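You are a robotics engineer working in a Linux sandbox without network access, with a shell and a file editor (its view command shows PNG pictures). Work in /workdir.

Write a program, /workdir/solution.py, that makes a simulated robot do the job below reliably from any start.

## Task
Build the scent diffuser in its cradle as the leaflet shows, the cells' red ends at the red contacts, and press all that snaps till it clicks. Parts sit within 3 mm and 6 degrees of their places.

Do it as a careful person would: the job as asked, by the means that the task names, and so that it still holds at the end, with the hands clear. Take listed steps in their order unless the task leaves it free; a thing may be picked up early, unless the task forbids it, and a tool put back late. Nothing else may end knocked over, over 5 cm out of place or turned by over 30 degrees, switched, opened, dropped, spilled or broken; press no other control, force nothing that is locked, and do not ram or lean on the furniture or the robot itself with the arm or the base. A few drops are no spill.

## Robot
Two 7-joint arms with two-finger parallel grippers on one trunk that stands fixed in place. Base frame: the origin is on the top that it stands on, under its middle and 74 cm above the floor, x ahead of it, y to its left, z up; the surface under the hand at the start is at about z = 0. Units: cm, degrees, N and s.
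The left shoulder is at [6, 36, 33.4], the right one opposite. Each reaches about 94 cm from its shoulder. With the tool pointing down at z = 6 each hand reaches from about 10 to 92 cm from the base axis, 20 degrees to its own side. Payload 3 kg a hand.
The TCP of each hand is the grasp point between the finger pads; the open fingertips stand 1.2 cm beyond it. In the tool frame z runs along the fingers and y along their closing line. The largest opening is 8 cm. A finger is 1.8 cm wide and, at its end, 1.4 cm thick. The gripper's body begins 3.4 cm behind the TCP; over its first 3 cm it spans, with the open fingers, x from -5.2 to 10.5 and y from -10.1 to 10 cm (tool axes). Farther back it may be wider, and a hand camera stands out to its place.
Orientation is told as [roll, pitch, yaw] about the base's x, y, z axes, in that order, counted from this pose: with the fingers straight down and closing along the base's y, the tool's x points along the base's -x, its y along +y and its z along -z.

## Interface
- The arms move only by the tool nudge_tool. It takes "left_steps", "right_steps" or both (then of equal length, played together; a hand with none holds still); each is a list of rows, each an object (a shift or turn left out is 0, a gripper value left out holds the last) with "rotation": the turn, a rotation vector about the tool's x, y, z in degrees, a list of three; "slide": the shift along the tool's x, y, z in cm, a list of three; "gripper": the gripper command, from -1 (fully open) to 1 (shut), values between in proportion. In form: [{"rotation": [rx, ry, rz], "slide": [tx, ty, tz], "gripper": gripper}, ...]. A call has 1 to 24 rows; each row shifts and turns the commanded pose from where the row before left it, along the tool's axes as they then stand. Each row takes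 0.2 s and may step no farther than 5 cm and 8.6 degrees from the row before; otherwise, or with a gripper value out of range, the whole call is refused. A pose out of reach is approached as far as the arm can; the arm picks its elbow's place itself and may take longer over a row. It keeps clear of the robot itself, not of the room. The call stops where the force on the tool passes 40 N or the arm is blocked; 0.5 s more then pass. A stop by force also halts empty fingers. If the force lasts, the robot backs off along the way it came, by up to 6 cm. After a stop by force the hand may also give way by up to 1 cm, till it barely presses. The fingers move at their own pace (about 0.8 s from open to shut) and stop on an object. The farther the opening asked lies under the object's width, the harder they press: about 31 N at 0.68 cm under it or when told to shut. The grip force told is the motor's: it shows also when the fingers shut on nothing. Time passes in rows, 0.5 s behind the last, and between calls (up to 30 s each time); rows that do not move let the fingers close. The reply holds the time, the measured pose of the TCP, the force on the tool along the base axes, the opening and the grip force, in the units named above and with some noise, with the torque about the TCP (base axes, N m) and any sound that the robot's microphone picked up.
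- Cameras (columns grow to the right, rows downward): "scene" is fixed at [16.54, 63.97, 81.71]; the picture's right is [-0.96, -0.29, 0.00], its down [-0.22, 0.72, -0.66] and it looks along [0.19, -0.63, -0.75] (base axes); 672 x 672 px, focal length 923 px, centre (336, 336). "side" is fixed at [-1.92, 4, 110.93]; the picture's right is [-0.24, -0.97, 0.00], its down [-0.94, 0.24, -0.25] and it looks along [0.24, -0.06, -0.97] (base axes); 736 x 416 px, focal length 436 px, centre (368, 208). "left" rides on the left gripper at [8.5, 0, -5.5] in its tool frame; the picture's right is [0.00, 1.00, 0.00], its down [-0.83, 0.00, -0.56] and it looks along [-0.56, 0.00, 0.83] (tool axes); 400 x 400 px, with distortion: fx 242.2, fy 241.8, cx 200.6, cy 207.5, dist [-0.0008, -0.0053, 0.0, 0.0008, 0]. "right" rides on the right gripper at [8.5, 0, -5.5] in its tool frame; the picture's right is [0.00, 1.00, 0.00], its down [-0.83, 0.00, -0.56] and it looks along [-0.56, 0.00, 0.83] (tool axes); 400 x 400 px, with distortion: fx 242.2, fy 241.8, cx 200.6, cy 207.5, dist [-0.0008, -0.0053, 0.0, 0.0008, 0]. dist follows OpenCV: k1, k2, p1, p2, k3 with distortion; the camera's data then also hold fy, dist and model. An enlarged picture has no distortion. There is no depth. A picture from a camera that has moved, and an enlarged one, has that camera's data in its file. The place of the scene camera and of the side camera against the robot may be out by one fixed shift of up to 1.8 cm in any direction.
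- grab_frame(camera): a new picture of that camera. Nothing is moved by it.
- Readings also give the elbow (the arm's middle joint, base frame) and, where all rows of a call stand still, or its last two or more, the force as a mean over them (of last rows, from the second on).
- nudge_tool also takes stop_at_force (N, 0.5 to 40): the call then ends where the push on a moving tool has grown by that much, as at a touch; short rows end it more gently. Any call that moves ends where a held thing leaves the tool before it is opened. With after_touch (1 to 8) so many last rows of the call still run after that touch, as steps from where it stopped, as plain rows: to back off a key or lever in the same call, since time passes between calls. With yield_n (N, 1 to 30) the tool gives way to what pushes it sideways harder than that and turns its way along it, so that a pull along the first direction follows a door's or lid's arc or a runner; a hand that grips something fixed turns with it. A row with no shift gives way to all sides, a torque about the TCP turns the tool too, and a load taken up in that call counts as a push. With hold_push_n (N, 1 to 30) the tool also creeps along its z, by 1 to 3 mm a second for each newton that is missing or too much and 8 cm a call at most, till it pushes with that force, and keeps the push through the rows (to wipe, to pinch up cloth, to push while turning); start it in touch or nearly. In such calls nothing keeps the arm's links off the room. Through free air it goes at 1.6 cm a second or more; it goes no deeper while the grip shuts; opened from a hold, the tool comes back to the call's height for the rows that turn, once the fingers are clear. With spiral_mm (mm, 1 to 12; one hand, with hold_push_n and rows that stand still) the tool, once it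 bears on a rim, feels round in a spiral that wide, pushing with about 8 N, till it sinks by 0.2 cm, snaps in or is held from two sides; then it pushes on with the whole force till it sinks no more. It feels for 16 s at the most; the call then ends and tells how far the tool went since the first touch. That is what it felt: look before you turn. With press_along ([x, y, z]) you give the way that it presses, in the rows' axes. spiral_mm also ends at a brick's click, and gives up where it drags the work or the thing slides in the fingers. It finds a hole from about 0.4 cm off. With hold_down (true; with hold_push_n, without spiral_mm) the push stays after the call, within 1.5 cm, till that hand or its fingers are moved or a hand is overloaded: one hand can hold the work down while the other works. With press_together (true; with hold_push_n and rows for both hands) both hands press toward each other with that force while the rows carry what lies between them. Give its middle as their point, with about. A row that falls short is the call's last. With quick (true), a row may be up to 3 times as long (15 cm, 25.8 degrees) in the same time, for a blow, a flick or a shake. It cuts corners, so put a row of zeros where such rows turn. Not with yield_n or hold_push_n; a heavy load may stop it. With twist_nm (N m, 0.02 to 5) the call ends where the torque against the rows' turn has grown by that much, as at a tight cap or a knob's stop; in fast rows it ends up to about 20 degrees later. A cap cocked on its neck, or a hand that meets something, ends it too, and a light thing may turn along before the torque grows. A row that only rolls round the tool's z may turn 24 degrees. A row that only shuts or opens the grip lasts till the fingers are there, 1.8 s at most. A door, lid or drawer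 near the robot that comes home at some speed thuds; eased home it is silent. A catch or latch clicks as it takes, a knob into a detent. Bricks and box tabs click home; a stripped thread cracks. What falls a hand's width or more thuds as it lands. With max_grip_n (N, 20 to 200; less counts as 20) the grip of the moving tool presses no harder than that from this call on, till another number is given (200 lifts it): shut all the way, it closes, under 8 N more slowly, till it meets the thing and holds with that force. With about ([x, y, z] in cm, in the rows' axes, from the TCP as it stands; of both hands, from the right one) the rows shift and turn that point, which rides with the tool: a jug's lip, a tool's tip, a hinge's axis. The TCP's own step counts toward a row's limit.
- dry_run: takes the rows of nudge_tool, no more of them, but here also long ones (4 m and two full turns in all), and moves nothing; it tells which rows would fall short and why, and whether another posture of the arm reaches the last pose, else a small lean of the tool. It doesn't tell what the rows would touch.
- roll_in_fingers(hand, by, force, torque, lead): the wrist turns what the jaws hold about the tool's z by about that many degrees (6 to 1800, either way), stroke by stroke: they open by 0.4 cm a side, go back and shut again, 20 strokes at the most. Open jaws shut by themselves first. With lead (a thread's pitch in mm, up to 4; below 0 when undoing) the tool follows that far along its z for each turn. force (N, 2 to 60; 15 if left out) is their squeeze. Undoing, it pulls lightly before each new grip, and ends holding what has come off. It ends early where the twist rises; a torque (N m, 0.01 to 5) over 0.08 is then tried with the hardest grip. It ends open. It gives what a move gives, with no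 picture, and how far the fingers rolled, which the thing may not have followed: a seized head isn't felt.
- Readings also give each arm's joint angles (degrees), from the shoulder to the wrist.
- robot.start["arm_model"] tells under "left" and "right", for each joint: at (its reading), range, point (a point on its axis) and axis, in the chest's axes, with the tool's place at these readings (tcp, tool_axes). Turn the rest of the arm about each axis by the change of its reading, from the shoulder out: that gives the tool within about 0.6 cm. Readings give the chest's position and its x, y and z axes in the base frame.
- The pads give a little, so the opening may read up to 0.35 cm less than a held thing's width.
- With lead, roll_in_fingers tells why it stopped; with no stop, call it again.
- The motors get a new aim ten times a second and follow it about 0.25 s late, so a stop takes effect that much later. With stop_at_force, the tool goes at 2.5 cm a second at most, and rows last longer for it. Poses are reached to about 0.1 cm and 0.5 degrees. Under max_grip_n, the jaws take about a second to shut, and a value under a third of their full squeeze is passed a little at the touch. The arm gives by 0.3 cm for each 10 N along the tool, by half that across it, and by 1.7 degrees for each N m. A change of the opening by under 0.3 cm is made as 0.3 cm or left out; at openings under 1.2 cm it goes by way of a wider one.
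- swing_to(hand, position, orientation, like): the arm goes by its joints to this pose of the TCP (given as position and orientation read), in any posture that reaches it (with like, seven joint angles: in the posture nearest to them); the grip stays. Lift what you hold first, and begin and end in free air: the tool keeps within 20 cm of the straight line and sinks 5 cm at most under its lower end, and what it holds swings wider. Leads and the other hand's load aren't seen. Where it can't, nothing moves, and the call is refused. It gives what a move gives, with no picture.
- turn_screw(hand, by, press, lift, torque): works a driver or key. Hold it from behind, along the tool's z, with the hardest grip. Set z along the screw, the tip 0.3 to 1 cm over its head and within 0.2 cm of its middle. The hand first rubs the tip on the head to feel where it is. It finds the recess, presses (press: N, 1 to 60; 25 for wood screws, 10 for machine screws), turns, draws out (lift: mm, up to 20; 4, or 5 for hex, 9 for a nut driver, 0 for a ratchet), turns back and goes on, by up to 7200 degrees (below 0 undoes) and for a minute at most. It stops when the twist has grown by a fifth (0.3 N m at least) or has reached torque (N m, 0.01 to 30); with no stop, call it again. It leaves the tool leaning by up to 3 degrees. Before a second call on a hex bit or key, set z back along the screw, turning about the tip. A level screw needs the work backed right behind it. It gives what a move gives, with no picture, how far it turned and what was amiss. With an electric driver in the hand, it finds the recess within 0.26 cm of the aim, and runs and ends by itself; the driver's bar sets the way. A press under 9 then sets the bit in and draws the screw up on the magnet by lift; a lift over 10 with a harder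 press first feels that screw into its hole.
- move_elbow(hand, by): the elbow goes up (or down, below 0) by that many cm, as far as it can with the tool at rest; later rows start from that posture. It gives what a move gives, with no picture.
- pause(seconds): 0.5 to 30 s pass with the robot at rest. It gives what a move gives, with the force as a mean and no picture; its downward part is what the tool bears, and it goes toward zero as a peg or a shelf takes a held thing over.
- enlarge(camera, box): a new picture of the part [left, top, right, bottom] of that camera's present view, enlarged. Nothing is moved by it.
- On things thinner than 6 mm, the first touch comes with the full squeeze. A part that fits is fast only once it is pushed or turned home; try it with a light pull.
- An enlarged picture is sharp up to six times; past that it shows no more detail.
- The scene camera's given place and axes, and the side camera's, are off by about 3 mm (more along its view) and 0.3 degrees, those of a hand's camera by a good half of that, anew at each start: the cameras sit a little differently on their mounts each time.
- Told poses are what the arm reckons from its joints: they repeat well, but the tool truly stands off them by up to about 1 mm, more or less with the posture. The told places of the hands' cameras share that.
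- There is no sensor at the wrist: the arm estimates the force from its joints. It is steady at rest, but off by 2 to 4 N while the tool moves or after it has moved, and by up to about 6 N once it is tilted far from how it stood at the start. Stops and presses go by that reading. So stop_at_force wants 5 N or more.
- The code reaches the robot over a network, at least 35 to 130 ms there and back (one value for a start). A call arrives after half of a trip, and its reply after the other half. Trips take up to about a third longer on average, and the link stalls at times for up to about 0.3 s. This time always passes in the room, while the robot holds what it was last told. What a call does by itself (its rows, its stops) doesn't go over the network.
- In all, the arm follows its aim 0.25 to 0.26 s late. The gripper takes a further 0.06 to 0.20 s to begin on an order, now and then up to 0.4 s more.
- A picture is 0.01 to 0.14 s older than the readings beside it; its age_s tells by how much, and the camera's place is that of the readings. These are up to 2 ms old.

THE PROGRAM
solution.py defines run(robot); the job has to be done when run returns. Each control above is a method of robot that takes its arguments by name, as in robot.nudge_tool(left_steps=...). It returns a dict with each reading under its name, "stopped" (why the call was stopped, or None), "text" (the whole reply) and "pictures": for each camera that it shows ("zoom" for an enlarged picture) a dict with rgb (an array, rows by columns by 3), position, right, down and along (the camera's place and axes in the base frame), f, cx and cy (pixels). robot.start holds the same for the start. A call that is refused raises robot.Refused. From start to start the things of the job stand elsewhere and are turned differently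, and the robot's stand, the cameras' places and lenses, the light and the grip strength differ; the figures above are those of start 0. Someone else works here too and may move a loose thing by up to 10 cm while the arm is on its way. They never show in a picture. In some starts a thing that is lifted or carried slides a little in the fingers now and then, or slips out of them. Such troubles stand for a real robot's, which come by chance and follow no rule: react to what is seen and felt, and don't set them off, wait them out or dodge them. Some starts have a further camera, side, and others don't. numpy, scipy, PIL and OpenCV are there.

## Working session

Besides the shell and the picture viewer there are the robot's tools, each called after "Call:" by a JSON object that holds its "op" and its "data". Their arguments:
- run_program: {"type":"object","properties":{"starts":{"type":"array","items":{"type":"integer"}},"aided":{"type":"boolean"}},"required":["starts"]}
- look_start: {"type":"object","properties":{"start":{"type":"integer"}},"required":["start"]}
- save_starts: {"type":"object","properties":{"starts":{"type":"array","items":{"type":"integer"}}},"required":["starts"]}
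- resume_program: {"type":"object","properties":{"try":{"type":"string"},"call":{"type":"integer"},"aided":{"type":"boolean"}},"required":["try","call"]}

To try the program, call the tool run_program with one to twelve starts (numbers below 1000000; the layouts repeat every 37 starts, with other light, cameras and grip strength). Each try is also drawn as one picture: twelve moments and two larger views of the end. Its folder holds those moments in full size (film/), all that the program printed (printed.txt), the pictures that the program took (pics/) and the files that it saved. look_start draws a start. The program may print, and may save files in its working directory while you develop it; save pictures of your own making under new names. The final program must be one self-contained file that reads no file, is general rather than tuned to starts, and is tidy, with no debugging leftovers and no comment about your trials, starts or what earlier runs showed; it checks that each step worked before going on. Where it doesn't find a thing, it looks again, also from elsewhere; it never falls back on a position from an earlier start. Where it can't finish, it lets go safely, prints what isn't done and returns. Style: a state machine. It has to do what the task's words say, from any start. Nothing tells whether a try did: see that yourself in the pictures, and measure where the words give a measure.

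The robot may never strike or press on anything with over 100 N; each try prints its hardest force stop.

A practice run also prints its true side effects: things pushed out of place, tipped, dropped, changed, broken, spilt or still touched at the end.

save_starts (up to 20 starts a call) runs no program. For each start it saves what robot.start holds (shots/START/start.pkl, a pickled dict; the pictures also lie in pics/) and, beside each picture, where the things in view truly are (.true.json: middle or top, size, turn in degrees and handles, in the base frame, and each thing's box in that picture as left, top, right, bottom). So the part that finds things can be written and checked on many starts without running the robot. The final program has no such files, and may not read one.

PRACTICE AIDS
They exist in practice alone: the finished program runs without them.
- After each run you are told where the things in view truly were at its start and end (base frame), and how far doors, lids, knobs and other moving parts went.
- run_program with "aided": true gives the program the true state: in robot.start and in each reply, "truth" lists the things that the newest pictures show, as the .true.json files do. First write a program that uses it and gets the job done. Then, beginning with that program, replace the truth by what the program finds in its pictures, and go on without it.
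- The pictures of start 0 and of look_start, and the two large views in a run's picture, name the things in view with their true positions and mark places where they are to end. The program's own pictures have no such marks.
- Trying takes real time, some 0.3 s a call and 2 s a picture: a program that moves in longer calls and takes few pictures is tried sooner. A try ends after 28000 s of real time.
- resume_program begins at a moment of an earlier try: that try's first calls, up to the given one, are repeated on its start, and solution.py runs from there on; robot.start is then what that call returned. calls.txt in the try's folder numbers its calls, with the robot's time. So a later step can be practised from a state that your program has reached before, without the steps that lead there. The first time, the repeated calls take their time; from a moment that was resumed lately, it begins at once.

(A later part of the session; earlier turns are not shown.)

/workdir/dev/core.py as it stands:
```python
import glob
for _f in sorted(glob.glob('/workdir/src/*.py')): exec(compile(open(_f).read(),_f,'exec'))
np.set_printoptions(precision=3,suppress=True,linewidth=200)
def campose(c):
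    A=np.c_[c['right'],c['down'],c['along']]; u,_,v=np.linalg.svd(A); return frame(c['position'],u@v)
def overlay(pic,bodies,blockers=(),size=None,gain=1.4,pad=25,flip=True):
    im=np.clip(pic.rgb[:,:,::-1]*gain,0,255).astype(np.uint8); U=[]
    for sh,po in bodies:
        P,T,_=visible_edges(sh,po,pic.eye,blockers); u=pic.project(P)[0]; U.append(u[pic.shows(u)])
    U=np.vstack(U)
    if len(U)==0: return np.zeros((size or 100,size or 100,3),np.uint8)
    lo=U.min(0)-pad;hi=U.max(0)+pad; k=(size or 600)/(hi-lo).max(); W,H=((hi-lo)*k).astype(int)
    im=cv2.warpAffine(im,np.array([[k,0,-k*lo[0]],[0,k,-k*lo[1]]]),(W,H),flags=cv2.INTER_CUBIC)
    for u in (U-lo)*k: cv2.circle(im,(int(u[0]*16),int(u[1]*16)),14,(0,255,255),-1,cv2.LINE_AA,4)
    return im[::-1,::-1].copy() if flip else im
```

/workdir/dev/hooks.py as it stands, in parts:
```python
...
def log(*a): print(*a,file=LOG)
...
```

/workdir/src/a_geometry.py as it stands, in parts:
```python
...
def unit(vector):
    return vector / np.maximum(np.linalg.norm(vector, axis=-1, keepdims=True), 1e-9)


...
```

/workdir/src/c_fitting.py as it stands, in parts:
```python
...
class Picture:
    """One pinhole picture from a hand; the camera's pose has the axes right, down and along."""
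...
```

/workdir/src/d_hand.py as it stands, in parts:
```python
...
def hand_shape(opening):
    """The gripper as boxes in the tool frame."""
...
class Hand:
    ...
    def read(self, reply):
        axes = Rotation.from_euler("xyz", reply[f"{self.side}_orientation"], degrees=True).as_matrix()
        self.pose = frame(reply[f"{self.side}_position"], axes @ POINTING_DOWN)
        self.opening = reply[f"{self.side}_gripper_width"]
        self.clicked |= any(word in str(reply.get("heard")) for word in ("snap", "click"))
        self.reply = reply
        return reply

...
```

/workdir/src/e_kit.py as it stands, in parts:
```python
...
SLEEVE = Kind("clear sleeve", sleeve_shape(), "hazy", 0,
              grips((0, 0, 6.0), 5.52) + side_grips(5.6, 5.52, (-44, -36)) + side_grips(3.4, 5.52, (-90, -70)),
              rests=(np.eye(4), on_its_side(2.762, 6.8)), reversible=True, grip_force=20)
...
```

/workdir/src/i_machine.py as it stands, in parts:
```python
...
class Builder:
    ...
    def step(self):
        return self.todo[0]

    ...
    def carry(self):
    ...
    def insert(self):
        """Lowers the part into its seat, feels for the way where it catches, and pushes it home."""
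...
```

Call:
{"op": "run_program", "data": {"starts": [49,52,39,41,42,43,44,46], "aided": true}}

```text
start 49: the program ran to its end; ended at 950 s after 999 calls; force stops 0; side effects: none; picture: runs/026_start49/film.png
truly, at the start (base frame, cm): diffuser chassis middle [17.7, 23.1, 1.6], turned -139.0 degrees; small fan middle [36.1, 41.0, 0.5], turned -7.0 degrees; circuit board middle [44.0, 53.9, 1.4], turned 54.0 degrees; filter pad middle [14.5, 5.9, 0.5], turned -23.0 degrees; scented tube bundle middle [33.3, -20.1, 3.4], turned 125.0 degrees; fan retainer middle [35.2, 26.3, 0.5], turned -8.0 degrees; fan retainer middle [43.2, 43.4, 0.5], turned -179.0 degrees; battery cell middle [43.3, 20.4, 0.7], turned 23.0 degrees; battery cell middle [51.4, 15.0, 0.7], turned 146.0 degrees; diffuser cover middle [19.0, -17.5, 1.7], turned 143.0 degrees; battery hatch middle [31.8, 50.7, 0.8], turned 24.0 degrees; speed knob middle [38.2, 12.8, 0.8], turned 63.0 degrees; green key cap middle [37.9, 18.2, 0.6], turned -8.0 degrees; red key cap middle [44.1, 15.7, 0.6], turned 45.0 degrees; turret cup middle [61.5, -19.5, 1.7], turned -42.0 degrees; clear sleeve middle [43.9, -7.8, 2.8], turned 161.0 degrees
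truly, at the end (base frame, cm): diffuser chassis middle [29.5, 14.1, 2.2], turned -90.0 degrees; small fan middle [29.5, 8.6, 2.6], turned -90.0 degrees; circuit board middle [29.5, 14.1, 4.0], turned -90.0 degrees; filter pad middle [16.8, 5.9, 0.5], turned -39.0 degrees; scented tube bundle middle [33.3, -20.1, 3.4], turned 125.0 degrees; fan retainer middle [27.9, 10.2, 3.6], turned 67.0 degrees; fan retainer middle [31.1, 7.0, 3.6], turned 91.0 degrees; battery cell middle [30.6, 19.7, 2.9], turned -90.0 degrees; battery cell middle [28.4, 19.7, 2.9], turned -90.0 degrees; diffuser cover middle [29.5, 14.1, 3.2], turned -90.0 degrees; battery hatch middle [29.5, 19.7, 4.8], turned -90.0 degrees; speed knob middle [30.3, 14.1, 5.3], turned 60.0 degrees; green key cap middle [28.2, 15.2, 5.1], turned -83.0 degrees; red key cap middle [28.2, 13.0, 5.1], turned -4.0 degrees; turret cup middle [61.5, -19.5, 1.7], turned -42.0 degrees; clear sleeve middle [43.9, -7.8, 2.8], turned 161.0 degrees
Not done: filter pad, turret cup, tube bundle, clear sleeve, vent cap

start 52: the program ran to its end; ended at 1157 s after 1246 calls; force stops 0; side effects: none; picture: runs/026_start52/film.png
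truly, at the start (base frame, cm): diffuser chassis middle [29.1, 18.3, 1.6], turned -91.0 degrees; small fan middle [21.1, 6.8, 0.5], turned 90.0 degrees; circuit board middle [55.8, 24.7, 1.4], turned -26.0 degrees; filter pad middle [47.8, -41.6, 0.5], turned 165.0 degrees; scented tube bundle middle [48.5, -28.2, 3.4], turned 119.0 degrees; fan retainer middle [47.0, 32.2, 0.5], turned 113.0 degrees; fan retainer middle [26.7, 34.2, 0.5], turned -128.0 degrees; battery cell middle [40.7, 14.7, 0.7], turned -110.0 degrees; battery cell middle [44.9, -5.2, 0.7], turned 162.0 degrees; diffuser cover middle [34.6, -26.5, 1.7], turned -155.0 degrees; battery hatch middle [51.5, 16.6, 0.8], turned -35.0 degrees; speed knob middle [50.1, 1.5, 0.8], turned 127.0 degrees; green key cap middle [22.5, -25.7, 0.6], turned -58.0 degrees; red key cap middle [43.9, 4.1, 0.6], turned 76.0 degrees; turret cup middle [19.7, -42.4, 1.7], turned 28.0 degrees; clear sleeve middle [44.2, -11.2, 2.8], turned 21.0 degrees
truly, at the end (base frame, cm): diffuser chassis middle [29.5, -6.0, 2.2], turned -90.0 degrees; small fan middle [29.5, -11.5, 2.6], turned 90.0 degrees; circuit board middle [29.5, -6.0, 4.0], turned -90.0 degrees; filter pad middle [29.5, -11.5, 4.9], turned -121.0 degrees; scented tube bundle middle [29.5, -11.4, 8.9], turned -89.0 degrees; battery cell middle [30.6, -0.4, 2.9], turned -90.0 degrees; battery cell middle [28.4, -0.4, 2.9], turned -91.0 degrees; diffuser cover middle [29.5, -6.0, 3.2], turned -90.0 degrees; battery hatch middle [29.5, -0.4, 4.8], turned -90.0 degrees; speed knob middle [30.3, -6.0, 5.3], turned -53.0 degrees; green key cap middle [28.2, -4.9, 5.1], turned 18.0 degrees; red key cap middle [28.2, -7.1, 5.1], turned 75.0 degrees; turret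 cup middle [29.5, -11.5, 6.1], turned 126.0 degrees; clear sleeve middle [29.5, -11.5, 9.7], turned -112.0 degrees; vent cap middle [29.5, -11.5, 13.5], turned -162.0 degrees
The diffuser is built.

start 39: the program ran to its end; ended at 831 s after 992 calls; force stops 0; side effects: none; picture: runs/026_start39/film.png
truly, at the start (base frame, cm): diffuser chassis middle [32.4, 31.6, 1.6], turned -98.0 degrees; small fan middle [42.1, 5.5, 0.5], turned 0.0 degrees; circuit board middle [41.1, 34.3, 1.4], turned 114.0 degrees; filter pad middle [29.6, -11.4, 0.5], turned 29.0 degrees; scented tube bundle middle [31.4, -25.4, 3.4], turned 108.0 degrees; fan retainer middle [34.9, 0.3, 0.5], turned 117.0 degrees; fan retainer middle [32.3, 10.1, 0.5], turned -18.0 degrees; battery cell middle [42.2, -2.7, 0.7], turned 62.0 degrees; battery cell middle [46.8, 12.6, 0.7], turned -122.0 degrees; diffuser cover middle [14.0, 4.1, 1.7], turned -84.0 degrees; battery hatch middle [3.6, 15.4, 0.8], turned 5.0 degrees; speed knob middle [11.2, -15.2, 0.8], turned 25.0 degrees; green key cap middle [31.1, 3.2, 0.6], turned 3.0 degrees; red key cap middle [19.7, -16.4, 0.6], turned 5.0 degrees; turret cup middle [20.5, -34.4, 1.7], turned -90.0 degrees; clear sleeve middle [42.6, -13.3, 2.8], turned 109.0 degrees
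truly, at the end (base frame, cm): diffuser chassis middle [24.5, 4.0, 2.2], turned -90.0 degrees; small fan middle [24.5, -1.4, 2.6], turned 90.0 degrees; circuit board middle [24.5, 4.0, 4.0], turned -90.0 degrees; filter pad middle [29.6, -11.4, 0.5], turned 29.0 degrees; scented tube bundle middle [31.4, -25.4, 3.4], turned 108.0 degrees; fan retainer middle [22.9, 0.1, 3.6], turned 87.0 degrees; fan retainer middle [26.1, -3.1, 3.6], turned 12.0 degrees; battery cell middle [25.6, 9.6, 2.9], turned -91.0 degrees; battery cell middle [23.4, 9.6, 2.9], turned -90.0 degrees; diffuser cover middle [24.5, 4.0, 3.2], turned -90.0 degrees; battery hatch middle [3.6, 15.4, 0.8], turned 5.0 degrees; speed knob middle [11.2, -15.2, 0.8], turned 25.0 degrees; green key cap middle [31.1, 3.2, 0.6], turned 3.0 degrees; red key cap middle [19.7, -16.4, 0.6], turned 5.0 degrees; turret cup middle [20.5, -34.4, 1.7], turned -90.0 degrees; clear sleeve middle [42.6, -13.3, 2.8], turned 109.0 degrees
Not done: battery hatch, red key cap, green key cap, speed knob, filter pad, turret cup, tube bundle, clear sleeve, vent cap

start 41: the program ran to its end; ended at 1032 s after 1157 calls; force stops 0; side effects: none; picture: runs/026_start41/film.png
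truly, at the start (base frame, cm): diffuser chassis middle [15.9, 14.4, 1.6], turned -31.0 degrees; small fan middle [49.5, -10.2, 0.5], turned -20.0 degrees; circuit board middle [42.5, 19.3, 1.4], turned 74.0 degrees; filter pad middle [49.5, -22.9, 0.5], turned 169.0 degrees; scented tube bundle middle [41.8, -28.8, 3.4], turned 116.0 degrees; fan retainer middle [21.1, -15.3, 0.5], turned 93.0 degrees; fan retainer middle [37.5, -4.3, 0.5], turned 23.0 degrees; battery cell middle [45.1, 4.2, 0.7], turned -123.0 degrees; battery cell middle [56.8, 13.7, 0.7], turned -82.0 degrees; diffuser cover middle [12.4, -13.7, 1.7], turned -81.0 degrees; battery hatch middle [57.1, 25.9, 0.8], turned -176.0 degrees; speed knob middle [31.4, 24.9, 0.8], turned -155.0 degrees; green key cap middle [35.6, 8.2, 0.6], turned -7.0 degrees; red key cap middle [45.4, -41.0, 0.6], turned 167.0 degrees; turret cup middle [32.6, -27.6, 1.7], turned 82.0 degrees; clear sleeve middle [39.8, -12.8, 2.8], turned -92.0 degrees
truly, at the end (base frame, cm): diffuser chassis middle [29.6, -5.9, 2.2], turned -90.0 degrees; small fan middle [29.6, -11.4, 2.6], turned -90.0 degrees; circuit board middle [29.6, -5.9, 4.0], turned -91.0 degrees; filter pad middle [29.5, -11.4, 4.9], turned -40.0 degrees; scented tube bundle middle [29.6, -11.6, 8.9], turned 126.0 degrees; fan retainer middle [31.2, -13.0, 3.6], turned 109.0 degrees; fan retainer middle [28.0, -9.8, 3.6], turned -7.0 degrees; battery cell middle [30.7, -0.3, 3.0], turned -90.0 degrees; battery cell middle [28.5, -0.3, 2.9], turned -90.0 degrees; battery hatch middle [29.6, -0.3, 4.8], turned 90.0 degrees; speed knob middle [30.4, -5.9, 5.3], turned -21.0 degrees; green key cap middle [28.3, -4.8, 5.1], turned 7.0 degrees; red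 key cap middle [28.3, -7.0, 5.1], turned 151.0 degrees; turret cup middle [29.5, -11.4, 6.1], turned -18.0 degrees; clear sleeve middle [29.5, -11.4, 9.7], turned -120.0 degrees; vent cap middle [29.5, -11.4, 13.5], turned -90.0 degrees
The diffuser is built.

start 42: the program ran to its end; ended at 652 s after 643 calls; force stops 0; side effects: df cover is still touched; picture: runs/026_start42/film.png
truly, at the start (base frame, cm): diffuser chassis middle [29.9, -11.2, 1.6], turned -90.0 degrees; small fan middle [39.1, 4.3, 0.5], turned 174.0 degrees; circuit board middle [39.9, -10.7, 1.4], turned -95.0 degrees; filter pad middle [28.7, -55.0, 0.5], turned 47.0 degrees; scented tube bundle middle [39.7, -69.8, 3.4], turned 110.0 degrees; fan retainer middle [57.3, -7.9, 0.5], turned -89.0 degrees; fan retainer middle [37.2, -25.4, 0.5], turned 41.0 degrees; battery cell middle [44.0, -18.3, 0.7], turned 65.0 degrees; battery cell middle [43.9, -36.2, 0.7], turned -100.0 degrees; diffuser cover middle [22.9, -68.6, 1.7], turned -166.0 degrees; battery hatch middle [12.4, -19.8, 0.8], turned 135.0 degrees; speed knob middle [36.6, -16.8, 0.8], turned -24.0 degrees; green key cap middle [37.0, -43.2, 0.6], turned 32.0 degrees; red key cap middle [44.6, -41.4, 0.6], turned -82.0 degrees; turret cup middle [15.8, -53.8, 1.7], turned 76.0 degrees; clear sleeve middle [42.7, -58.0, 2.8], turned -90.0 degrees
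truly, at the end (base frame, cm): diffuser chassis middle [29.6, -36.0, 2.2], turned -90.0 degrees; small fan middle [29.6, -41.5, 2.6], turned 90.0 degrees; circuit board middle [29.6, -36.0, 4.0], turned -91.0 degrees; filter pad middle [28.7, -55.0, 0.5], turned 47.0 degrees; scented tube bundle middle [39.7, -69.8, 3.4], turned 110.0 degrees; fan retainer middle [31.2, -43.1, 3.6], turned 136.0 degrees; fan retainer middle [28.0, -39.9, 3.6], turned 40.0 degrees; battery cell middle [28.5, -30.4, 3.0], turned -90.0 degrees; battery cell middle [30.7, -30.4, 2.9], turned -90.0 degrees; diffuser cover middle [31.8, -3.1, 68.4], turned -140.0 degrees; battery hatch middle [12.4, -19.8, 0.8], turned 135.0 degrees; speed knob middle [36.6, -16.8, 0.8], turned -24.0 degrees; green key cap middle [37.0, -43.2, 0.6], turned 32.0 degrees; red key cap middle [44.6, -41.4, 0.6], turned -82.0 degrees; turret cup middle [15.8, -53.8, 1.7], turned 76.0 degrees; clear sleeve middle [42.7, -58.0, 2.8], turned -90.0 degrees
Not done: cover, battery hatch, red key cap, green key cap, speed knob, filter pad, turret cup, tube bundle, clear sleeve, vent cap

start 43: the program ran to its end; ended at 1293 s after 1369 calls; force stops 0; side effects: none; picture: runs/026_start43/film.png
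truly, at the start (base frame, cm): diffuser chassis middle [18.3, 14.0, 1.6], turned -35.0 degrees; small fan middle [18.0, -17.1, 0.5], turned 142.0 degrees; circuit board middle [15.6, -0.6, 1.4], turned 58.0 degrees; filter pad middle [36.4, -8.2, 0.5], turned -69.0 degrees; scented tube bundle middle [50.2, -38.7, 3.4], turned 106.0 degrees; fan retainer middle [36.9, -29.6, 0.5], turned 128.0 degrees; fan retainer middle [24.3, -10.9, 0.5], turned 139.0 degrees; battery cell middle [45.7, 8.2, 0.7], turned 79.0 degrees; battery cell middle [50.9, 10.0, 0.7], turned 72.0 degrees; diffuser cover middle [24.6, -47.4, 1.7], turned -38.0 degrees; battery hatch middle [45.2, -13.7, 0.8], turned 71.0 degrees; speed knob middle [41.1, -1.9, 0.8], turned -43.0 degrees; green key cap middle [16.2, -8.0, 0.6], turned -54.0 degrees; red key cap middle [50.3, -6.1, 0.6], turned -61.0 degrees; turret cup middle [35.4, -61.7, 1.7], turned -95.0 degrees; clear sleeve middle [44.7, -27.6, 2.8], turned -61.0 degrees
truly, at the end (base frame, cm): diffuser chassis middle [29.5, -15.9, 2.2], turned -90.0 degrees; small fan middle [29.6, -21.4, 2.6], turned 180.0 degrees; filter pad middle [29.6, -21.5, 4.9], turned -38.0 degrees; scented tube bundle middle [29.4, -21.5, 9.1], turned 127.0 degrees; battery cell middle [28.4, -10.3, 2.9], turned -90.0 degrees; battery cell middle [30.6, -10.3, 2.9], turned -90.0 degrees; diffuser cover middle [29.5, -15.9, 3.2], turned -90.0 degrees; battery hatch middle [29.5, -10.3, 4.8], turned 90.0 degrees; speed knob middle [30.4, -15.9, 5.3], turned -75.0 degrees; green key cap middle [28.3, -14.8, 5.1], turned 38.0 degrees; red key cap middle [28.2, -17.0, 5.1], turned -164.0 degrees; turret cup middle [29.6, -21.4, 6.1], turned -18.0 degrees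; clear sleeve middle [29.0, -21.4, 10.3], turned -133.0 degrees; vent cap middle [49.2, -47.6, 1.0], turned 16.0 degrees; leaflet middle [66.8, -16.1, 13.3], turned -91.0 degrees
Not done: clear sleeve, vent cap

start 44: the program ran to its end; ended at 574 s after 714 calls; force stops 0; side effects: df cover is still touched; picture: runs/026_start44/film.png
truly, at the start (base frame, cm): diffuser chassis middle [14.6, 16.6, 1.6], turned 57.0 degrees; small fan middle [17.8, -1.7, 0.5], turned 157.0 degrees; circuit board middle [31.2, 27.9, 1.4], turned -94.0 degrees; filter pad middle [36.9, 0.1, 0.5], turned -164.0 degrees; scented tube bundle middle [30.2, -34.5, 3.4], turned 81.0 degrees; fan retainer middle [46.7, 24.6, 0.5], turned -121.0 degrees; fan retainer middle [47.7, 29.1, 0.5], turned -144.0 degrees; battery cell middle [41.1, 7.2, 0.7], turned 42.0 degrees; battery cell middle [43.7, -0.1, 0.7], turned -81.0 degrees; diffuser cover middle [28.5, -49.0, 1.7], turned -26.0 degrees; battery hatch middle [36.0, 18.4, 0.8], turned -55.0 degrees; speed knob middle [41.4, 36.4, 0.8], turned 9.0 degrees; green key cap middle [29.6, 17.1, 0.6], turned 61.0 degrees; red key cap middle [24.0, 3.6, 0.6], turned -53.0 degrees; turret cup middle [46.2, -40.1, 1.7], turned -114.0 degrees; clear sleeve middle [37.2, -16.9, 2.8], turned -20.0 degrees
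truly, at the end (base frame, cm): diffuser chassis middle [29.5, -6.0, 2.2], turned -90.0 degrees; small fan middle [29.5, -11.5, 2.6], turned -90.0 degrees; circuit board middle [29.6, -6.0, 4.0], turned -90.0 degrees; filter pad middle [36.9, 0.1, 0.5], turned -164.0 degrees; scented tube bundle middle [30.2, -34.5, 3.4], turned 81.0 degrees; fan retainer middle [31.1, -13.1, 3.6], turned -150.0 degrees; fan retainer middle [27.9, -9.9, 3.6], turned -159.0 degrees; battery cell middle [28.4, -0.5, 2.9], turned -90.0 degrees; battery cell middle [30.7, -0.4, 2.9], turned -90.0 degrees; diffuser cover middle [37.0, -6.3, 12.2], turned -90.0 degrees; battery hatch middle [36.0, 18.4, 0.8], turned -55.0 degrees; speed knob middle [41.4, 36.4, 0.8], turned 9.0 degrees; green key cap middle [29.6, 17.1, 0.6], turned 61.0 degrees; red key cap middle [24.0, 3.6, 0.6], turned -53.0 degrees; turret cup middle [46.2, -40.1, 1.7], turned -114.0 degrees; clear sleeve middle [37.2, -16.9, 2.8], turned -20.0 degrees
Not done: cover, battery hatch, red key cap, green key cap, speed knob, filter pad, turret cup, tube bundle, clear sleeve, vent cap

start 46: the program ran to its end; ended at 1245 s after 1395 calls; force stops 0; side effects: none; picture: runs/026_start46/film.png
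truly, at the start (base frame, cm): diffuser chassis middle [13.4, 21.0, 1.6], turned -165.0 degrees; small fan middle [12.3, -4.7, 0.5], turned -112.0 degrees; circuit board middle [27.3, 14.5, 1.4], turned -25.0 degrees; filter pad middle [41.1, -4.3, 0.5], turned 72.0 degrees; scented tube bundle middle [39.2, -36.4, 3.4], turned 88.0 degrees; fan retainer middle [49.2, -15.8, 0.5], turned 93.0 degrees; fan retainer middle [36.1, -1.2, 0.5], turned 47.0 degrees; battery cell middle [37.7, 6.9, 0.7], turned 180.0 degrees; battery cell middle [47.2, -1.6, 0.7], turned -72.0 degrees; diffuser cover middle [29.3, -27.4, 1.7], turned -176.0 degrees; battery hatch middle [47.9, 14.3, 0.8], turned -170.0 degrees; speed knob middle [21.5, -5.9, 0.8], turned -15.0 degrees; green key cap middle [58.7, -40.2, 0.6], turned 117.0 degrees; red key cap middle [23.5, -35.5, 0.6], turned -113.0 degrees; turret cup middle [32.4, -51.1, 1.7], turned -108.0 degrees; clear sleeve middle [49.5, -31.0, 2.8], turned 164.0 degrees
truly, at the end (base frame, cm): diffuser chassis middle [29.5, -6.0, 2.2], turned -90.0 degrees; small fan middle [29.5, -11.6, 2.6], turned 0.0 degrees; circuit board middle [29.5, -6.0, 4.0], turned -90.0 degrees; filter pad middle [29.5, -11.6, 4.9], turned 114.0 degrees; scented tube bundle middle [29.6, -11.4, 8.9], turned -90.0 degrees; fan retainer middle [27.9, -9.9, 3.6], turned 33.0 degrees; fan retainer middle [31.1, -13.1, 3.6], turned 107.0 degrees; battery cell middle [28.4, -0.4, 2.9], turned -90.0 degrees; battery cell middle [30.7, -0.4, 2.9], turned -90.0 degrees; diffuser cover middle [29.5, -6.1, 3.2], turned -90.0 degrees; battery hatch middle [29.6, -0.5, 4.8], turned 90.0 degrees; speed knob middle [30.3, -6.0, 5.3], turned 165.0 degrees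; green key cap middle [28.2, -4.9, 5.1], turned -154.0 degrees; red key cap middle [28.2, -7.1, 5.1], turned 96.0 degrees; turret cup middle [29.5, -11.6, 6.1], turned 54.0 degrees; clear sleeve middle [29.5, -11.6, 9.7], turned -60.0 degrees
The diffuser is built.
```

```bash
cd /workdir && cat > dev/dig.py <<'E'
import sys,re,glob
def dig(d,width=190):
    L=open(d+'/log.txt').read().split('\n'); step=''; out=[]; last=None; n=0
    for i,l in enumerate(L):
        if l.startswith('=='): step=' '.join(l.split()[2:-6])
        keep=l.lstrip().startswith(('!!','~','END','cpu'))
        if l.lstrip().startswith('!!'):
            l=re.sub(r'\(array\((\[.*?\])\), (\S+), (\[.*\])\)',lambda m:re.sub(r'\s+','',m[1])+' w'+m[2],l)
            prev=L[i-1].strip()
            if prev.startswith('dry'): l+=' | '+re.sub(r'.*\(row \d+: the arm would ','',prev)[:60]
            elif re.match(r'\d\d\d_',prev): l+=' | '+prev[:26]+' '+' '.join(prev.split()[1:3])
        if 'TRUE' in l and 'clicked' not in l and step.split()[-1] not in('chassis','fan','board','pad','bundle') and 'check' in L[i-1]: keep=True; l+=' NOCLICK'
        if 'TRUE clear' in l and 'check' in L[i-1]: keep=True
        if keep:
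            key=re.sub(r'[-\d.]+','',l)[:40]
            if key==last: n+=1
            else: n=0
            last=key
            if n<2: out.append((step.split()[0]+step.split()[-1][:4]+' '+re.sub(r'\s+',' ',l.strip()))[:width])
            elif n==2: out.append('   ...')
    print('#####',d); print('\n'.join(out))
for a in sys.argv[1:]:
    for d in sorted(glob.glob(f'/workdir/runs/{a}*')): dig(d)
E
python dev/dig.py 026
```

```text
##### /workdir/runs/026_start39
6cell ~ slid #520 t450.7 (held 15.5s) insert [-0.09 0.01 0.82] -> [-0.08 0. 1.3 ] [23.4 9.6 3.5] y-90.0 t1 w2.09 tcp[23.4 9.52 4.8 ]
6cell ~ moved #529 press cell [23.4 9.6 3.5] y-90.0 t1 -> [23.4 9.6 2.9] y-90.0 t1
7cove !! approach: no way to the place call 575 t 497 [24.3,24.25,6.54] w7.81 | meet the robot's body; short by 3.8 cm and 0.0 degrees
8hatc !! approach: no way to the place call 640 t 548 [24.54,4.04,7.49] w7.99 | meet the other arm; short by 30.0 cm and 0.0 degrees
   ...
8hatc !! plan: no way to take the part call 647 t 550 [24.53,4.04,7.49] w7.99
8hatc !! plan: no way to take the part call 698 t 594 None
   ...
8hatc END todo 9 call 992 t 831 real 869
8hatc cpu 130.346450111 MB 268
##### /workdir/runs/026_start41
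6cell ~ slid #439 t379.3 (held 20.2s) insert [0.23 0.09 0.99] -> [ 0.29 -0.01 1.54] [28.4 -0.4 3.5] y-90.0 t1 w2.07 tcp[28.4 -0.35 5.07]
6cell ~ moved #449 press cell [28.4 -0.4 3.5] y-90.0 t1 -> [28.4 -0.5 2.9] y-90.0 t0
15slee TRUE clear sleeve [5.42 0.04 9.1 ] y-29 t180 clicked
16cap TRUE vent cap NOCLICK
16cap END todo 0 call 1157 t 1032 real 1218
16cap cpu 99.414000321 MB 267
##### /workdir/runs/026_start42
4boar !! approach: no way to the place call 292 t 306 [27.91,-40.,7.57] w7.96 | meet the other arm; short by 9.9 cm and 0.0 degrees; another
4boar !! approach: no way to the place call 299 t 308 [27.91,-40.,7.57] w7.96 | meet the other arm; short by 9.9 cm and 0.0 degrees; another
   ...
6cell ~ slid #520 t512.5 (held 18.6s) insert [ 0.06 -0. 0.93] -> [0.22 0.14 1.36] [ 28.4 -30.4 3.5] y-90.0 t9 w2.04 tcp[ 28.25 -30.57 4.87]
6cell ~ moved #529 press cell [ 28.4 -30.4 3.5] y-90.0 t9 -> [ 28.5 -30.4 3. ] y-90.0 t2
7cove !! carry: no way to the place call 621 t 619 [31.34,-3.18,4.3] w5.81 | meet the other arm; short by 7.2 cm and 10.0 degrees; anothe
7cove !! carry: nowhere to take the part call 621 t 619 [31.34,-3.18,4.3] w5.81
7cove !! carry: nowhere to take the part call 623 t 624 [31.29,-3.21,10.2] w5.81
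   ...
7cove END todo 10 call 643 t 652 real 668
7cove cpu 66.240282349 MB 267
##### /workdir/runs/026_start43
3reta ~ slid #246 t246.4 (held 7.0s) carry [ 0.04 -0.05 0.91] -> [-4.25 0.04 3.43] [ 31.1 -23.1 3.6] y154.0 t0 w0.0 tcp[ 34.07 -20.03 7. ]
3reta ~ moved #246 carry fan retainer [ 31.1 -23.1 3.6] y154.0 t0 -> [ 34.5 -19.9 0.5] y-7.0 t0
3reta !! carry: the hand was stopped on its way call 246 t 246 [34.07,-20.03,7.] w0.0
6cell ~ slid #515 t515.6 (held 18.5s) align [-0.64 -0.03 1.04] -> [-0.78 0. 1.28] [ 28.4 -10.3 4.4] y-89.0 t2 w1.27 tcp[ 28.4 -10.23 5.9 ]
6cell ~ slid #518 t519.1 (held 22.0s) insert [-0.78 0. 1.28] -> [-0.93 -0.02 1.56] [ 28.3 -10.3 3.5] y-90.0 t1 w2.17 tcp[ 28.34 -10.24 5.32]
6cell ~ moved #528 press cell [ 28.3 -10.3 3.5] y-90.0 t1 -> [ 28.4 -10.4 2.9] y-90.0 t5
7cove ~ slid #569 t581.4 (held 13.3s) set_down [4.41 0.01 2.51] -> [1.92 0.73 9.31] [38.8 12.3 1.7] y-159.0 t0 w1.55 tcp[33.9 11.27 9.81]
7cove !! set_down: the hand was stopped on its way call 569 t 581 [33.9,11.27,9.81] w1.55
9cap !! grasp: the part is gone from the fingers call 764 t 763 [50.24,-6.07,3.35] w0.0
10cap ~ slid #896 t895.5 (held 10.4s) align [0.06 0.02 0.71] -> [ 0.06 -0.05 0.96] [ 28.2 -15. 6.1] y37.0 t2 w1.27 tcp[ 28.27 -15.08 7.06]
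12pad ~ slid #1021 t1005.0 (held 20.1s) insert [0.14 0.03 0.96] -> [ 0.04 -0.04 1.25] [ 29.6 -21.5 4.9] y-39.0 t0 w4.75 tcp[ 29.62 -21.53 6.15]
14bund ~ slid #1124 t1099.2 (held 5.5s) carry [-1.05 -0.03 3.12] -> [-1.03 0.03 3.45] [ 29.5 -21.5 12.7] y125.0 t176 w3.98 tcp[ 29.7 -21.45 16.29]
15slee !! grasp: the part doesn't show in the fingers call 1273 t 1228 [45.49,-15.04,7.9] w5.45 | 176_sleeve_grasp_genexpr s s0.24 n528
15slee ~ moved #1279 carry chassis [ 29.5 -16. 2.2] y-90.0 t0 -> [ 28.8 -16. 3.1] y-90.0 t24
15slee ~ moved #1279 carry fan [ 29.5 -21.6 2.6] y-180.0 t0 -> [ 28.6 -21.5 3.5] y180.0 t24
15slee ~ moved #1279 carry circuit board [ 29.5 -16. 4. ] y-90.0 t0 -> [ 28.1 -16. 4.8] y-89.0 t24
15slee ~ moved #1279 carry filter pad [ 29.6 -21.5 4.9] y-39.0 t0 -> [ 27.8 -21.5 5.6] y-42.0 t24
15slee ~ moved #1279 carry tube bundle [ 29.7 -21.5 8.9] y126.0 t180 -> [ 26.1 -21.6 9.3] y124.0 t156
15slee ~ moved #1279 carry fan retainer [ 28. -20. 3.7] y37.0 t0 -> [ 26.8 -19.9 3.8] y40.0 t24
15slee ~ moved #1279 carry fan retainer [ 31.1 -23.1 3.6] y154.0 t0 -> [ 29.7 -23.1 5.1] y152.0 t24
15slee ~ moved #1279 carry cell [ 28.4 -10.4 2.9] y-90.0 t5 -> [ 27.5 -10.4 3.4] y-90.0 t19
15slee ~ moved #1279 carry cell [ 30.6 -10.3 2.9] y-90.0 t0 -> [ 29.5 -10.4 4.3] y-90.0 t24
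15slee ~ moved #1279 carry cover [ 29.5 -16. 3.2] y-90.0 t0 -> [ 28.4 -16. 4.1] y-90.0 t24
15slee ~ moved #1279 carry battery hatch [ 29.5 -10.4 4.8] y90.0 t0 -> [ 27.7 -10.4 5.5] y90.0 t24
15slee ~ moved #1279 carry speed knob [ 30.4 -16.1 5.4] y-74.0 t0 -> [ 28.3 -16. 6.3] y-75.0 t24
15slee ~ moved #1279 carry green key cap [ 28.3 -14.9 5.1] y37.0 t0 -> [ 26.4 -15. 5.3] y42.0 t24
15slee ~ moved #1279 carry red key cap [ 28.3 -17.1 5.1] y-163.0 t0 -> [ 26.5 -17.2 5.3] y-161.0 t24
15slee ~ moved #1279 carry turret cup [ 29.6 -21.5 6.1] y-18.0 t0 -> [ 27.3 -21.5 6.7] y-20.0 t24
15slee !! align: the part doesn't show in the fingers call 1283 t 1236 [29.67,-21.52,20.63] w5.45 | 178_sleeve_align_genexpr s s0.18 n518
15slee ~ moved #1285 recover chassis [ 28.8 -16. 3.1] y-90.0 t24 -> [ 29.5 -15.9 2.2] y-90.0 t0
15slee ~ moved #1285 recover fan [ 28.6 -21.5 3.5] y180.0 t24 -> [ 29.6 -21.4 2.6] y180.0 t0
15slee ~ moved #1285 recover circuit board [ 28.1 -16. 4.8] y-89.0 t24 -> [ 29.6 -15.9 4. ] y-90.0 t0
15slee ~ moved #1285 recover filter pad [ 27.8 -21.5 5.6] y-42.0 t24 -> [ 29.6 -21.5 4.9] y-38.0 t0
15slee ~ moved #1285 recover tube bundle [ 26.1 -21.6 9.3] y124.0 t156 -> [ 29.6 -21.5 8.9] y126.0 t180
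15slee ~ moved #1285 recover fan retainer [ 26.8 -19.9 3.8] y40.0 t24 -> [ 27.9 -19.9 3.6] y38.0 t0
15slee ~ moved #1285 recover fan retainer [ 29.7 -23.1 5.1] y152.0 t24 -> [ 31.2 -23. 3.6] y155.0 t0
15slee ~ moved #1285 recover cell [ 27.5 -10.4 3.4] y-90.0 t19 -> [ 28.4 -10.4 2.9] y-90.0 t4
15slee ~ moved #1285 recover cell [ 29.5 -10.4 4.3] y-90.0 t24 -> [ 30.6 -10.3 2.9] y-90.0 t0
15slee ~ moved #1285 recover cover [ 28.4 -16. 4.1] y-90.0 t24 -> [ 29.5 -15.9 3.2] y-90.0 t0
15slee ~ moved #1285 recover battery hatch [ 27.7 -10.4 5.5] y90.0 t24 -> [ 29.5 -10.3 4.8] y90.0 t0
15slee ~ moved #1285 recover speed knob [ 28.3 -16. 6.3] y-75.0 t24 -> [ 30.4 -15.9 5.3] y-75.0 t0
15slee ~ moved #1285 recover green key cap [ 26.4 -15. 5.3] y42.0 t24 -> [ 28.3 -14.8 5.1] y38.0 t0
15slee ~ moved #1285 recover red key cap [ 26.5 -17.2 5.3] y-161.0 t24 -> [ 28.3 -17. 5.1] y-164.0 t0
15slee ~ moved #1285 recover turret cup [ 27.3 -21.5 6.7] y-20.0 t24 -> [ 29.6 -21.4 6.1] y-18.0 t0
15slee ~ slid #1288 t1241.7 (held 14.1s) carry [-0.15 -0.09 4.5 ] -> [-0.05 -0.14 4.28] [ 29.5 -21.4 16. ] y-132.0 t3 w5.45 tcp[ 29.65 -21.39 20.28]
15slee !! align: the part doesn't show in the fingers call 1292 t 1242 [29.65,-21.39,20.28] w5.45 | 180_sleeve_align_genexpr s s0.19 n513
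15slee !! align: the part doesn't show in the fingers call 1301 t 1248 [29.67,-21.37,20.24] w5.45 | 182_sleeve_align_genexpr s s0.18 n515
   ...
15slee ~ slid #1366 t1291.4 (held 63.8s) recover [-0.05 -0.14 4.28] -> [-0.1 -0.67 13.27] [ 29. -21.4 10.3] y-133.0 t10 w4.2 tcp[ 29.63 -21.44 23.57]
15slee ~ slid #1369 t1293.4 (held 65.8s) carry [-0.1 -0.67 13.27] -> [-0.1 -0.65 10.02] [ 29. -21.4 10.3] y-133.0 t10 w0.0 tcp[ 29.63 -21.44 20.32]
15slee !! align: the part is gone from the fingers call 1369 t 1293 [29.63,-21.44,20.32] w0.0
15slee END todo 2 call 1369 t 1293 real 1397
15slee cpu 139.833885995 MB 270
##### /workdir/runs/026_start44
6cell ~ slid #460 t444.5 (held 20.2s) insert [0.05 0.04 0.78] -> [-0.09 -0.09 1.3 ] [28.4 -0.4 3.5] y-90.0 t1 w2.07 tcp[28.32 -0.49 4.8 ]
6cell ~ moved #469 press cell [28.4 -0.4 3.5] y-90.0 t1 -> [28.4 -0.5 2.9] y-90.0 t2
7cove !! align: the work doesn't show call 516 t 490 [36.97,-6.35,12.91] w5.79 | 077_cover_align_work s0.00 s0.00 n0
7cove ~ slid #521 t497.4 (held 17.5s) carry [0.31 0.03 0.75] -> [ 0.06 -0.05 0.82] [37.1 -6.2 12.1] y-90.0 t0 w5.79 tcp[37.04 -6.31 12.91]
7cove !! align: the work doesn't show call 534 t 497 [37.04,-6.31,12.91] w5.79 | 080_cover_align_work s0.00 s0.00 n0
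7cove !! align: the work doesn't show call 552 t 505 [36.97,-6.25,12.87] w5.79 | 083_cover_align_work s0.00 s0.00 n0
   ...
7cove END todo 10 call 714 t 572 real 684
7cove cpu 71.880115063 MB 264
##### /workdir/runs/026_start46
0chas !! approach: no way to the place call 60 t 66 [22.18,-70.38,44.06] w8.0 | meet the robot's body; short by 0.9 cm and 0.0 degrees
0chas !! approach: no way to the place call 67 t 69 [22.17,-70.38,44.07] w8.0 | meet the robot's body; short by 9.7 cm and 0.0 degrees
0chas ~ slid #96 t108.4 (held 10.8s) set_down [ 4.21 -0.14 2.54] -> [ 4.52 -0.03 2.65] [43.5 26.9 13.6] y-6.0 t0 w5.74 tcp[38.29 27.5 13.59]
5cell !! grasp: the part is gone from the fingers call 419 t 396 [47.18,-1.58,3.59] w0.0
6cell ~ slid #580 t542.1 (held 19.5s) insert [ 0.14 -0. 0.87] -> [0.06 0.06 1.37] [28.5 -0.4 3.5] y-90.0 t2 w2.07 tcp[28.43 -0.47 4.87]
6cell ~ moved #589 press cell [28.5 -0.4 3.5] y-90.0 t2 -> [28.4 -0.5 2.9] y-90.0 t2
8hatc !! insert: the part doesn't go in call 712 t 654 [29.53,-0.32,6.14] w1.12
9cap !! approach: no way to the place call 760 t 688 [29.32,-0.3,9.38] w8.0 | meet the other arm; short by 5.8 cm and 0.0 degrees; another
9cap !! approach: no way to the place call 767 t 690 [29.31,-0.3,9.38] w8.0 | meet the other arm; short by 5.8 cm and 0.0 degrees; another
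   ...
11knob ~ slid #970 t848.7 (held 9.2s) carry [-0.06 -0.01 0.65] -> [0.2 0.04 0.7 ] [30.4 -5.9 8.3] y165.0 t1 w1.81 tcp[30.2 -5.86 9. ]
15slee ~ slid #1237 t1089.7 (held 16.5s) set_down [1.4 0.09 1.61] -> [ 1.51 -0.15 1.66] [ 56.2 -43.9 3.4] y-120.0 t180 w7.56 tcp[ 56.2 -43.6 5.63]
15slee TRUE clear sleeve [5.66 0.02 9.1 ] y30 t180 clicked
16cap TRUE vent cap NOCLICK
16cap END todo 0 call 1395 t 1245 real 1476
16cap cpu 140.382774593 MB 265
##### /workdir/runs/026_start49
0chas !! approach: no way to the place call 58 t 72 [22.18,-70.51,43.94] w8.01 | meet the robot's body; short by 4.4 cm and 0.0 degrees
0chas ~ slid #124 t152.9 (held 10.6s) carry [-0.39 -0.05 -0.22] -> [-0.51 0.03 0.27] [37.9 16. 28. ] y-89.0 t1 w5.69 tcp[37.86 16.51 28.27]
6cell ~ slid #528 t528.8 (held 19.2s) insert [-0.12 -0.02 0.82] -> [ 0.16 -0.07 1.38] [28.5 19.6 3.5] y-90.0 t9 w2.08 tcp[28.43 19.76 4.88]
6cell ~ moved #537 press cell [28.5 19.6 3.5] y-90.0 t9 -> [28.4 19.6 2.9] y-90.0 t2
9cap ~ moved #679 approach red key cap [44.1 15.7 0.6] y45.0 t0 -> [40.5 11.6 0.6] y45.0 t0
9cap !! approach: the part is not where it was call 680 t 684 [44.22,15.53,5.33] w7.96 | 101_cap_approach_genexpr s s0.02 n154
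9cap ~ moved #681 recover red key cap [40.5 11.6 0.6] y45.0 t0 -> [38.4 9.2 0.6] y57.0 t0
12pad ~ slid #900 t896.4 (held 4.1s) carry [ 0.27 -0.01 0.97] -> [-1.34 0.6 6.27] [16.8 5.9 0.5] y-39.0 t0 w3.33 tcp[18.28 6.07 6.77]
12pad !! carry: the hand was stopped on its way call 900 t 896 [18.28,6.07,6.77] w3.33
12pad ~ slid #902 t898.5 (held 6.2s) recover [-1.34 0.6 6.27] -> [-1.35 0.53 8.74] [16.8 5.9 0.5] y-39.0 t0 w3.33 tcp[18.28 6. 9.24]
12pad ~ slid #905 t902.6 (held 10.3s) carry [-1.35 0.53 8.74] -> [ 2.84 12.66 8.06] [16.8 5.9 0.5] y-39.0 t0 w3.33 tcp[29.53 8.57 8.52]
12pad !! align: the part doesn't show in the fingers call 909 t 903 [29.53,8.57,8.52] w3.33 | 136_pad_align_genexpr s0.1 s0.19 n143
12pad ~ slid #911 t905.4 (held 13.1s) recover [ 2.84 12.66 8.06] -> [ 2.91 12.65 10.54] [16.8 5.9 0.5] y-39.0 t0 w3.33 tcp[29.53 8.49 11.02]
12pad ~ slid #914 t907.3 (held 15.0s) carry [ 2.91 12.65 10.54] -> [ 2.9 12.58 7.99] [16.8 5.9 0.5] y-39.0 t0 w3.33 tcp[29.44 8.57 8.48]
12pad !! align: the part doesn't show in the fingers call 918 t 907 [29.44,8.57,8.48] w3.33 | 138_pad_align_genexpr s0.1 s0.18 n142
12pad ~ slid #920 t910.1 (held 17.8s) recover [ 2.9 12.58 7.99] -> [ 2.86 12.58 10.53] [16.8 5.9 0.5] y-39.0 t0 w3.33 tcp[29.46 8.44 11.01]
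12pad ~ slid #923 t912.0 (held 19.7s) carry [ 2.86 12.58 10.53] -> [ 2.79 12.73 7.97] [16.8 5.9 0.5] y-39.0 t0 w3.33 tcp[29.48 8.57 8.58]
12pad !! align: the part doesn't show in the fingers call 927 t 912 [29.48,8.57,8.58] w3.33 | 140_pad_align_genexpr s0.2 s0.20 n144
12pad ~ slid #929 t914.7 (held 22.4s) recover [ 2.79 12.73 7.97] -> [ 2.75 12.75 10.4 ] [16.8 5.9 0.5] y-39.0 t0 w3.33 tcp[29.51 8.47 10.99]
12pad ~ slid #932 t916.7 (held 24.4s) carry [ 2.75 12.75 10.4 ] -> [ 2.87 12.64 8.07] [16.8 5.9 0.5] y-39.0 t0 w3.33 tcp[29.51 8.52 8.55]
12pad !! align: the part doesn't show in the fingers call 936 t 917 [29.51,8.52,8.55] w3.33 | 142_pad_align_genexpr s0.1 s0.18 n146
12pad ~ slid #938 t919.5 (held 27.2s) recover [ 2.87 12.64 8.07] -> [ 2.9 12.61 10.52] [16.8 5.9 0.5] y-39.0 t0 w3.33 tcp[29.49 8.48 11. ]
12pad ~ slid #941 t921.5 (held 29.2s) carry [ 2.9 12.61 10.52] -> [ 2.87 12.62 8.13] [16.8 5.9 0.5] y-39.0 t0 w3.33 tcp[29.49 8.51 8.61]
12pad !! align: the part doesn't show in the fingers call 945 t 922 [29.49,8.51,8.61] w3.33 | 144_pad_align_genexpr s0.2 s0.20 n147
12pad ~ slid #947 t924.2 (held 31.9s) recover [ 2.87 12.62 8.13] -> [ 2.97 12.59 10.57] [16.8 5.9 0.5] y-39.0 t0 w3.33 tcp[29.47 8.55 11.06]
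12pad ~ slid #950 t926.1 (held 33.8s) carry [ 2.97 12.59 10.57] -> [ 2.82 12.74 8. ] [16.8 5.9 0.5] y-39.0 t0 w3.33 tcp[29.55 8.49 8.56]
12pad !! align: the part doesn't show in the fingers call 954 t 926 [29.55,8.49,8.56] w3.33 | 146_pad_align_genexpr s0.1 s0.19 n140
12pad ~ slid #956 t928.9 (held 36.6s) recover [ 2.82 12.74 8. ] -> [ 2.79 12.67 10.43] [16.8 5.9 0.5] y-39.0 t0 w3.33 tcp[29.48 8.41 10.99]
12pad ~ slid #959 t930.8 (held 38.5s) carry [ 2.79 12.67 10.43] -> [ 2.8 12.63 8.11] [16.8 5.9 0.5] y-39.0 t0 w3.33 tcp[29.48 8.53 8.59]
12pad !! align: the part doesn't show in the fingers call 963 t 931 [29.48,8.53,8.59] w3.33 | 148_pad_align_genexpr s0.2 s0.20 n144
12pad ~ slid #965 t933.5 (held 41.2s) recover [ 2.8 12.63 8.11] -> [ 2.75 12.66 10.52] [16.8 5.9 0.5] y-39.0 t0 w3.33 tcp[29.52 8.44 11. ]
12pad ~ slid #968 t935.4 (held 43.1s) carry [ 2.75 12.66 10.52] -> [ 2.8 12.68 8.1 ] [16.8 5.9 0.5] y-39.0 t0 w3.33 tcp[29.53 8.53 8.58]
12pad !! align: the part doesn't show in the fingers call 972 t 935 [29.53,8.53,8.58] w3.33 | 150_pad_align_genexpr s0.1 s0.19 n144
12pad ~ slid #974 t938.2 (held 45.9s) recover [ 2.8 12.68 8.1 ] -> [ 2.89 12.64 10.46] [16.8 5.9 0.5] y-39.0 t0 w3.33 tcp[29.51 8.45 10.97]
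12pad ~ slid #977 t940.2 (held 47.9s) carry [ 2.89 12.64 10.46] -> [ 2.86 12.69 8.1 ] [16.8 5.9 0.5] y-39.0 t0 w3.33 tcp[29.54 8.49 8.61]
12pad !! align: the part doesn't show in the fingers call 981 t 940 [29.54,8.49,8.61] w3.33 | 152_pad_align_genexpr s0.1 s0.18 n143
12pad ~ slid #983 t942.9 (held 50.6s) recover [ 2.86 12.69 8.1 ] -> [ 2.94 12.72 10.56] [16.8 5.9 0.5] y-39.0 t0 w3.33 tcp[29.58 8.5 11.07]
12pad ~ slid #986 t944.9 (held 52.6s) carry [ 2.94 12.72 10.56] -> [ 2.68 12.69 8.08] [16.8 5.9 0.5] y-39.0 t0 w3.33 tcp[29.51 8.51 8.56]
12pad !! align: the part doesn't show in the fingers call 990 t 945 [29.51,8.51,8.56] w3.33 | 154_pad_align_genexpr s0.2 s0.20 n142
12pad ~ slid #992 t947.6 (held 55.3s) recover [ 2.68 12.69 8.08] -> [ 2.68 12.61 10.52] [16.8 5.9 0.5] y-39.0 t0 w3.33 tcp[29.45 8.45 11. ]
12pad ~ slid #995 t949.5 (held 57.2s) carry [ 2.68 12.61 10.52] -> [ 2.79 12.71 7.93] [16.8 5.9 0.5] y-39.0 t0 w3.33 tcp[29.51 8.44 8.52]
12pad !! align: the part doesn't show in the fingers call 999 t 950 [29.51,8.44,8.52] w3.33 | 156_pad_align_genexpr s0.1 s0.17 n145
12pad END todo 5 call 999 t 950 real 977
12pad cpu 88.660506345 MB 268
##### /workdir/runs/026_start52
6cell ~ slid #471 t448.7 (held 18.7s) insert [ 0.11 -0. 0.78] -> [0.07 0.04 1.33] [28.4 -0.4 3.5] y-90.0 t2 w2.07 tcp[28.35 -0.47 4.83]
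6cell ~ moved #481 press cell [28.4 -0.4 3.5] y-90.0 t2 -> [28.4 -0.4 2.9] y-90.0 t1
13cup !! approach: no way to the place call 835 t 766 [22.05,70.46,43.97] w7.99 | meet the other arm; short by 23.4 cm and 0.0 degrees; anothe
15slee TRUE clear sleeve [ 5.47 -0.08 9.1 ] y-22 t0 clicked
16cap END todo 0 call 1246 t 1156 real 1276
16cap cpu 108.846858727 MB 269
```

```bash
cd /workdir && cat > tmp/sl.py <<'E'
import sys; sys.path.insert(0,'/workdir/dev')
from core import *
import pickle,glob
def load(f):
    pose,cov,F,s,pics,bl,built=pickle.load(open(f,'rb'))
    P=[Picture(dict(p,rgb=cv2.imdecode(p['rgb'],1)),p['pose'],(hand_shape(p['opening']),p['tool'])) for p in pics]
    return F,s,P
def stitch(P,pts,size=800,gain=1.5):
    p0=P[0]; c=pts.mean(0); z=unit(c-p0.eye); x=unit(np.cross(p0.pose[:3,1],z)); y=np.cross(z,x); R=np.c_[x,y,z]
    l=(pts-p0.eye)@R; uv=l[:,:2]/l[:,2:]; half=np.abs(uv).max()*1.08; f=size/2/half
    out=np.zeros((size,size,3),np.float32); w=np.zeros((size,size,1),np.float32)
    K=np.array([[f,0,size/2],[0,f,size/2],[0,0,1]])
    for p in P:
        Kp=np.array([[p.f,0,p.centre[0]],[0,p.f,p.centre[1]],[0,0,1]]); H=Kp@p.pose[:3,:3].T@R@np.linalg.inv(K)
        out+=cv2.warpPerspective(p.rgb.astype(np.float32),H,(size,size),flags=cv2.INTER_CUBIC|cv2.WARP_INVERSE_MAP)
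        w[...,0]+=cv2.warpPerspective(np.ones(p.rgb.shape[:2],np.float32),H,(size,size),flags=cv2.INTER_CUBIC|cv2.WARP_INVERSE_MAP)
    return np.clip(out/np.maximum(w,.3)*gain,0,255).astype(np.uint8)[::-1,::-1,::-1]
if __name__=='__main__':
    ims=[]
    for f in sys.argv[1:]:
        F,s,P=load(f); ims.append(stitch(P,carry(F,SLEEVE.shape.skin)))
    ims+=[0*ims[0]]*(len(ims)%2)
    cv2.imwrite('/workdir/tmp/m.png',np.vstack([np.hstack(ims[i:i+2]) for i in range(0,len(ims),2)]))
E
ls runs/026_start{41,52,46}/f*sleeve_approach*.pkl
```

```text
runs/026_start41/f161_sleeve_approach_genexpr.pkl
runs/026_start41/f166_sleeve_approach_genexpr.pkl
runs/026_start46/f170_sleeve_approach_genexpr.pkl
runs/026_start46/f175_sleeve_approach_genexpr.pkl
runs/026_start52/f170_sleeve_approach_genexpr.pkl
runs/026_start52/f175_sleeve_approach_genexpr.pkl
runs/026_start52/f180_sleeve_approach_genexpr.pkl
```

```bash
cd /workdir && python tmp/sl.py runs/026_start41/f161_sleeve_approach_genexpr.pkl runs/026_start41/f166_sleeve_approach_genexpr.pkl runs/026_start52/f170_sleeve_approach_genexpr.pkl runs/026_start52/f180_sleeve_approach_genexpr.pkl
```

```text
(no output)
```

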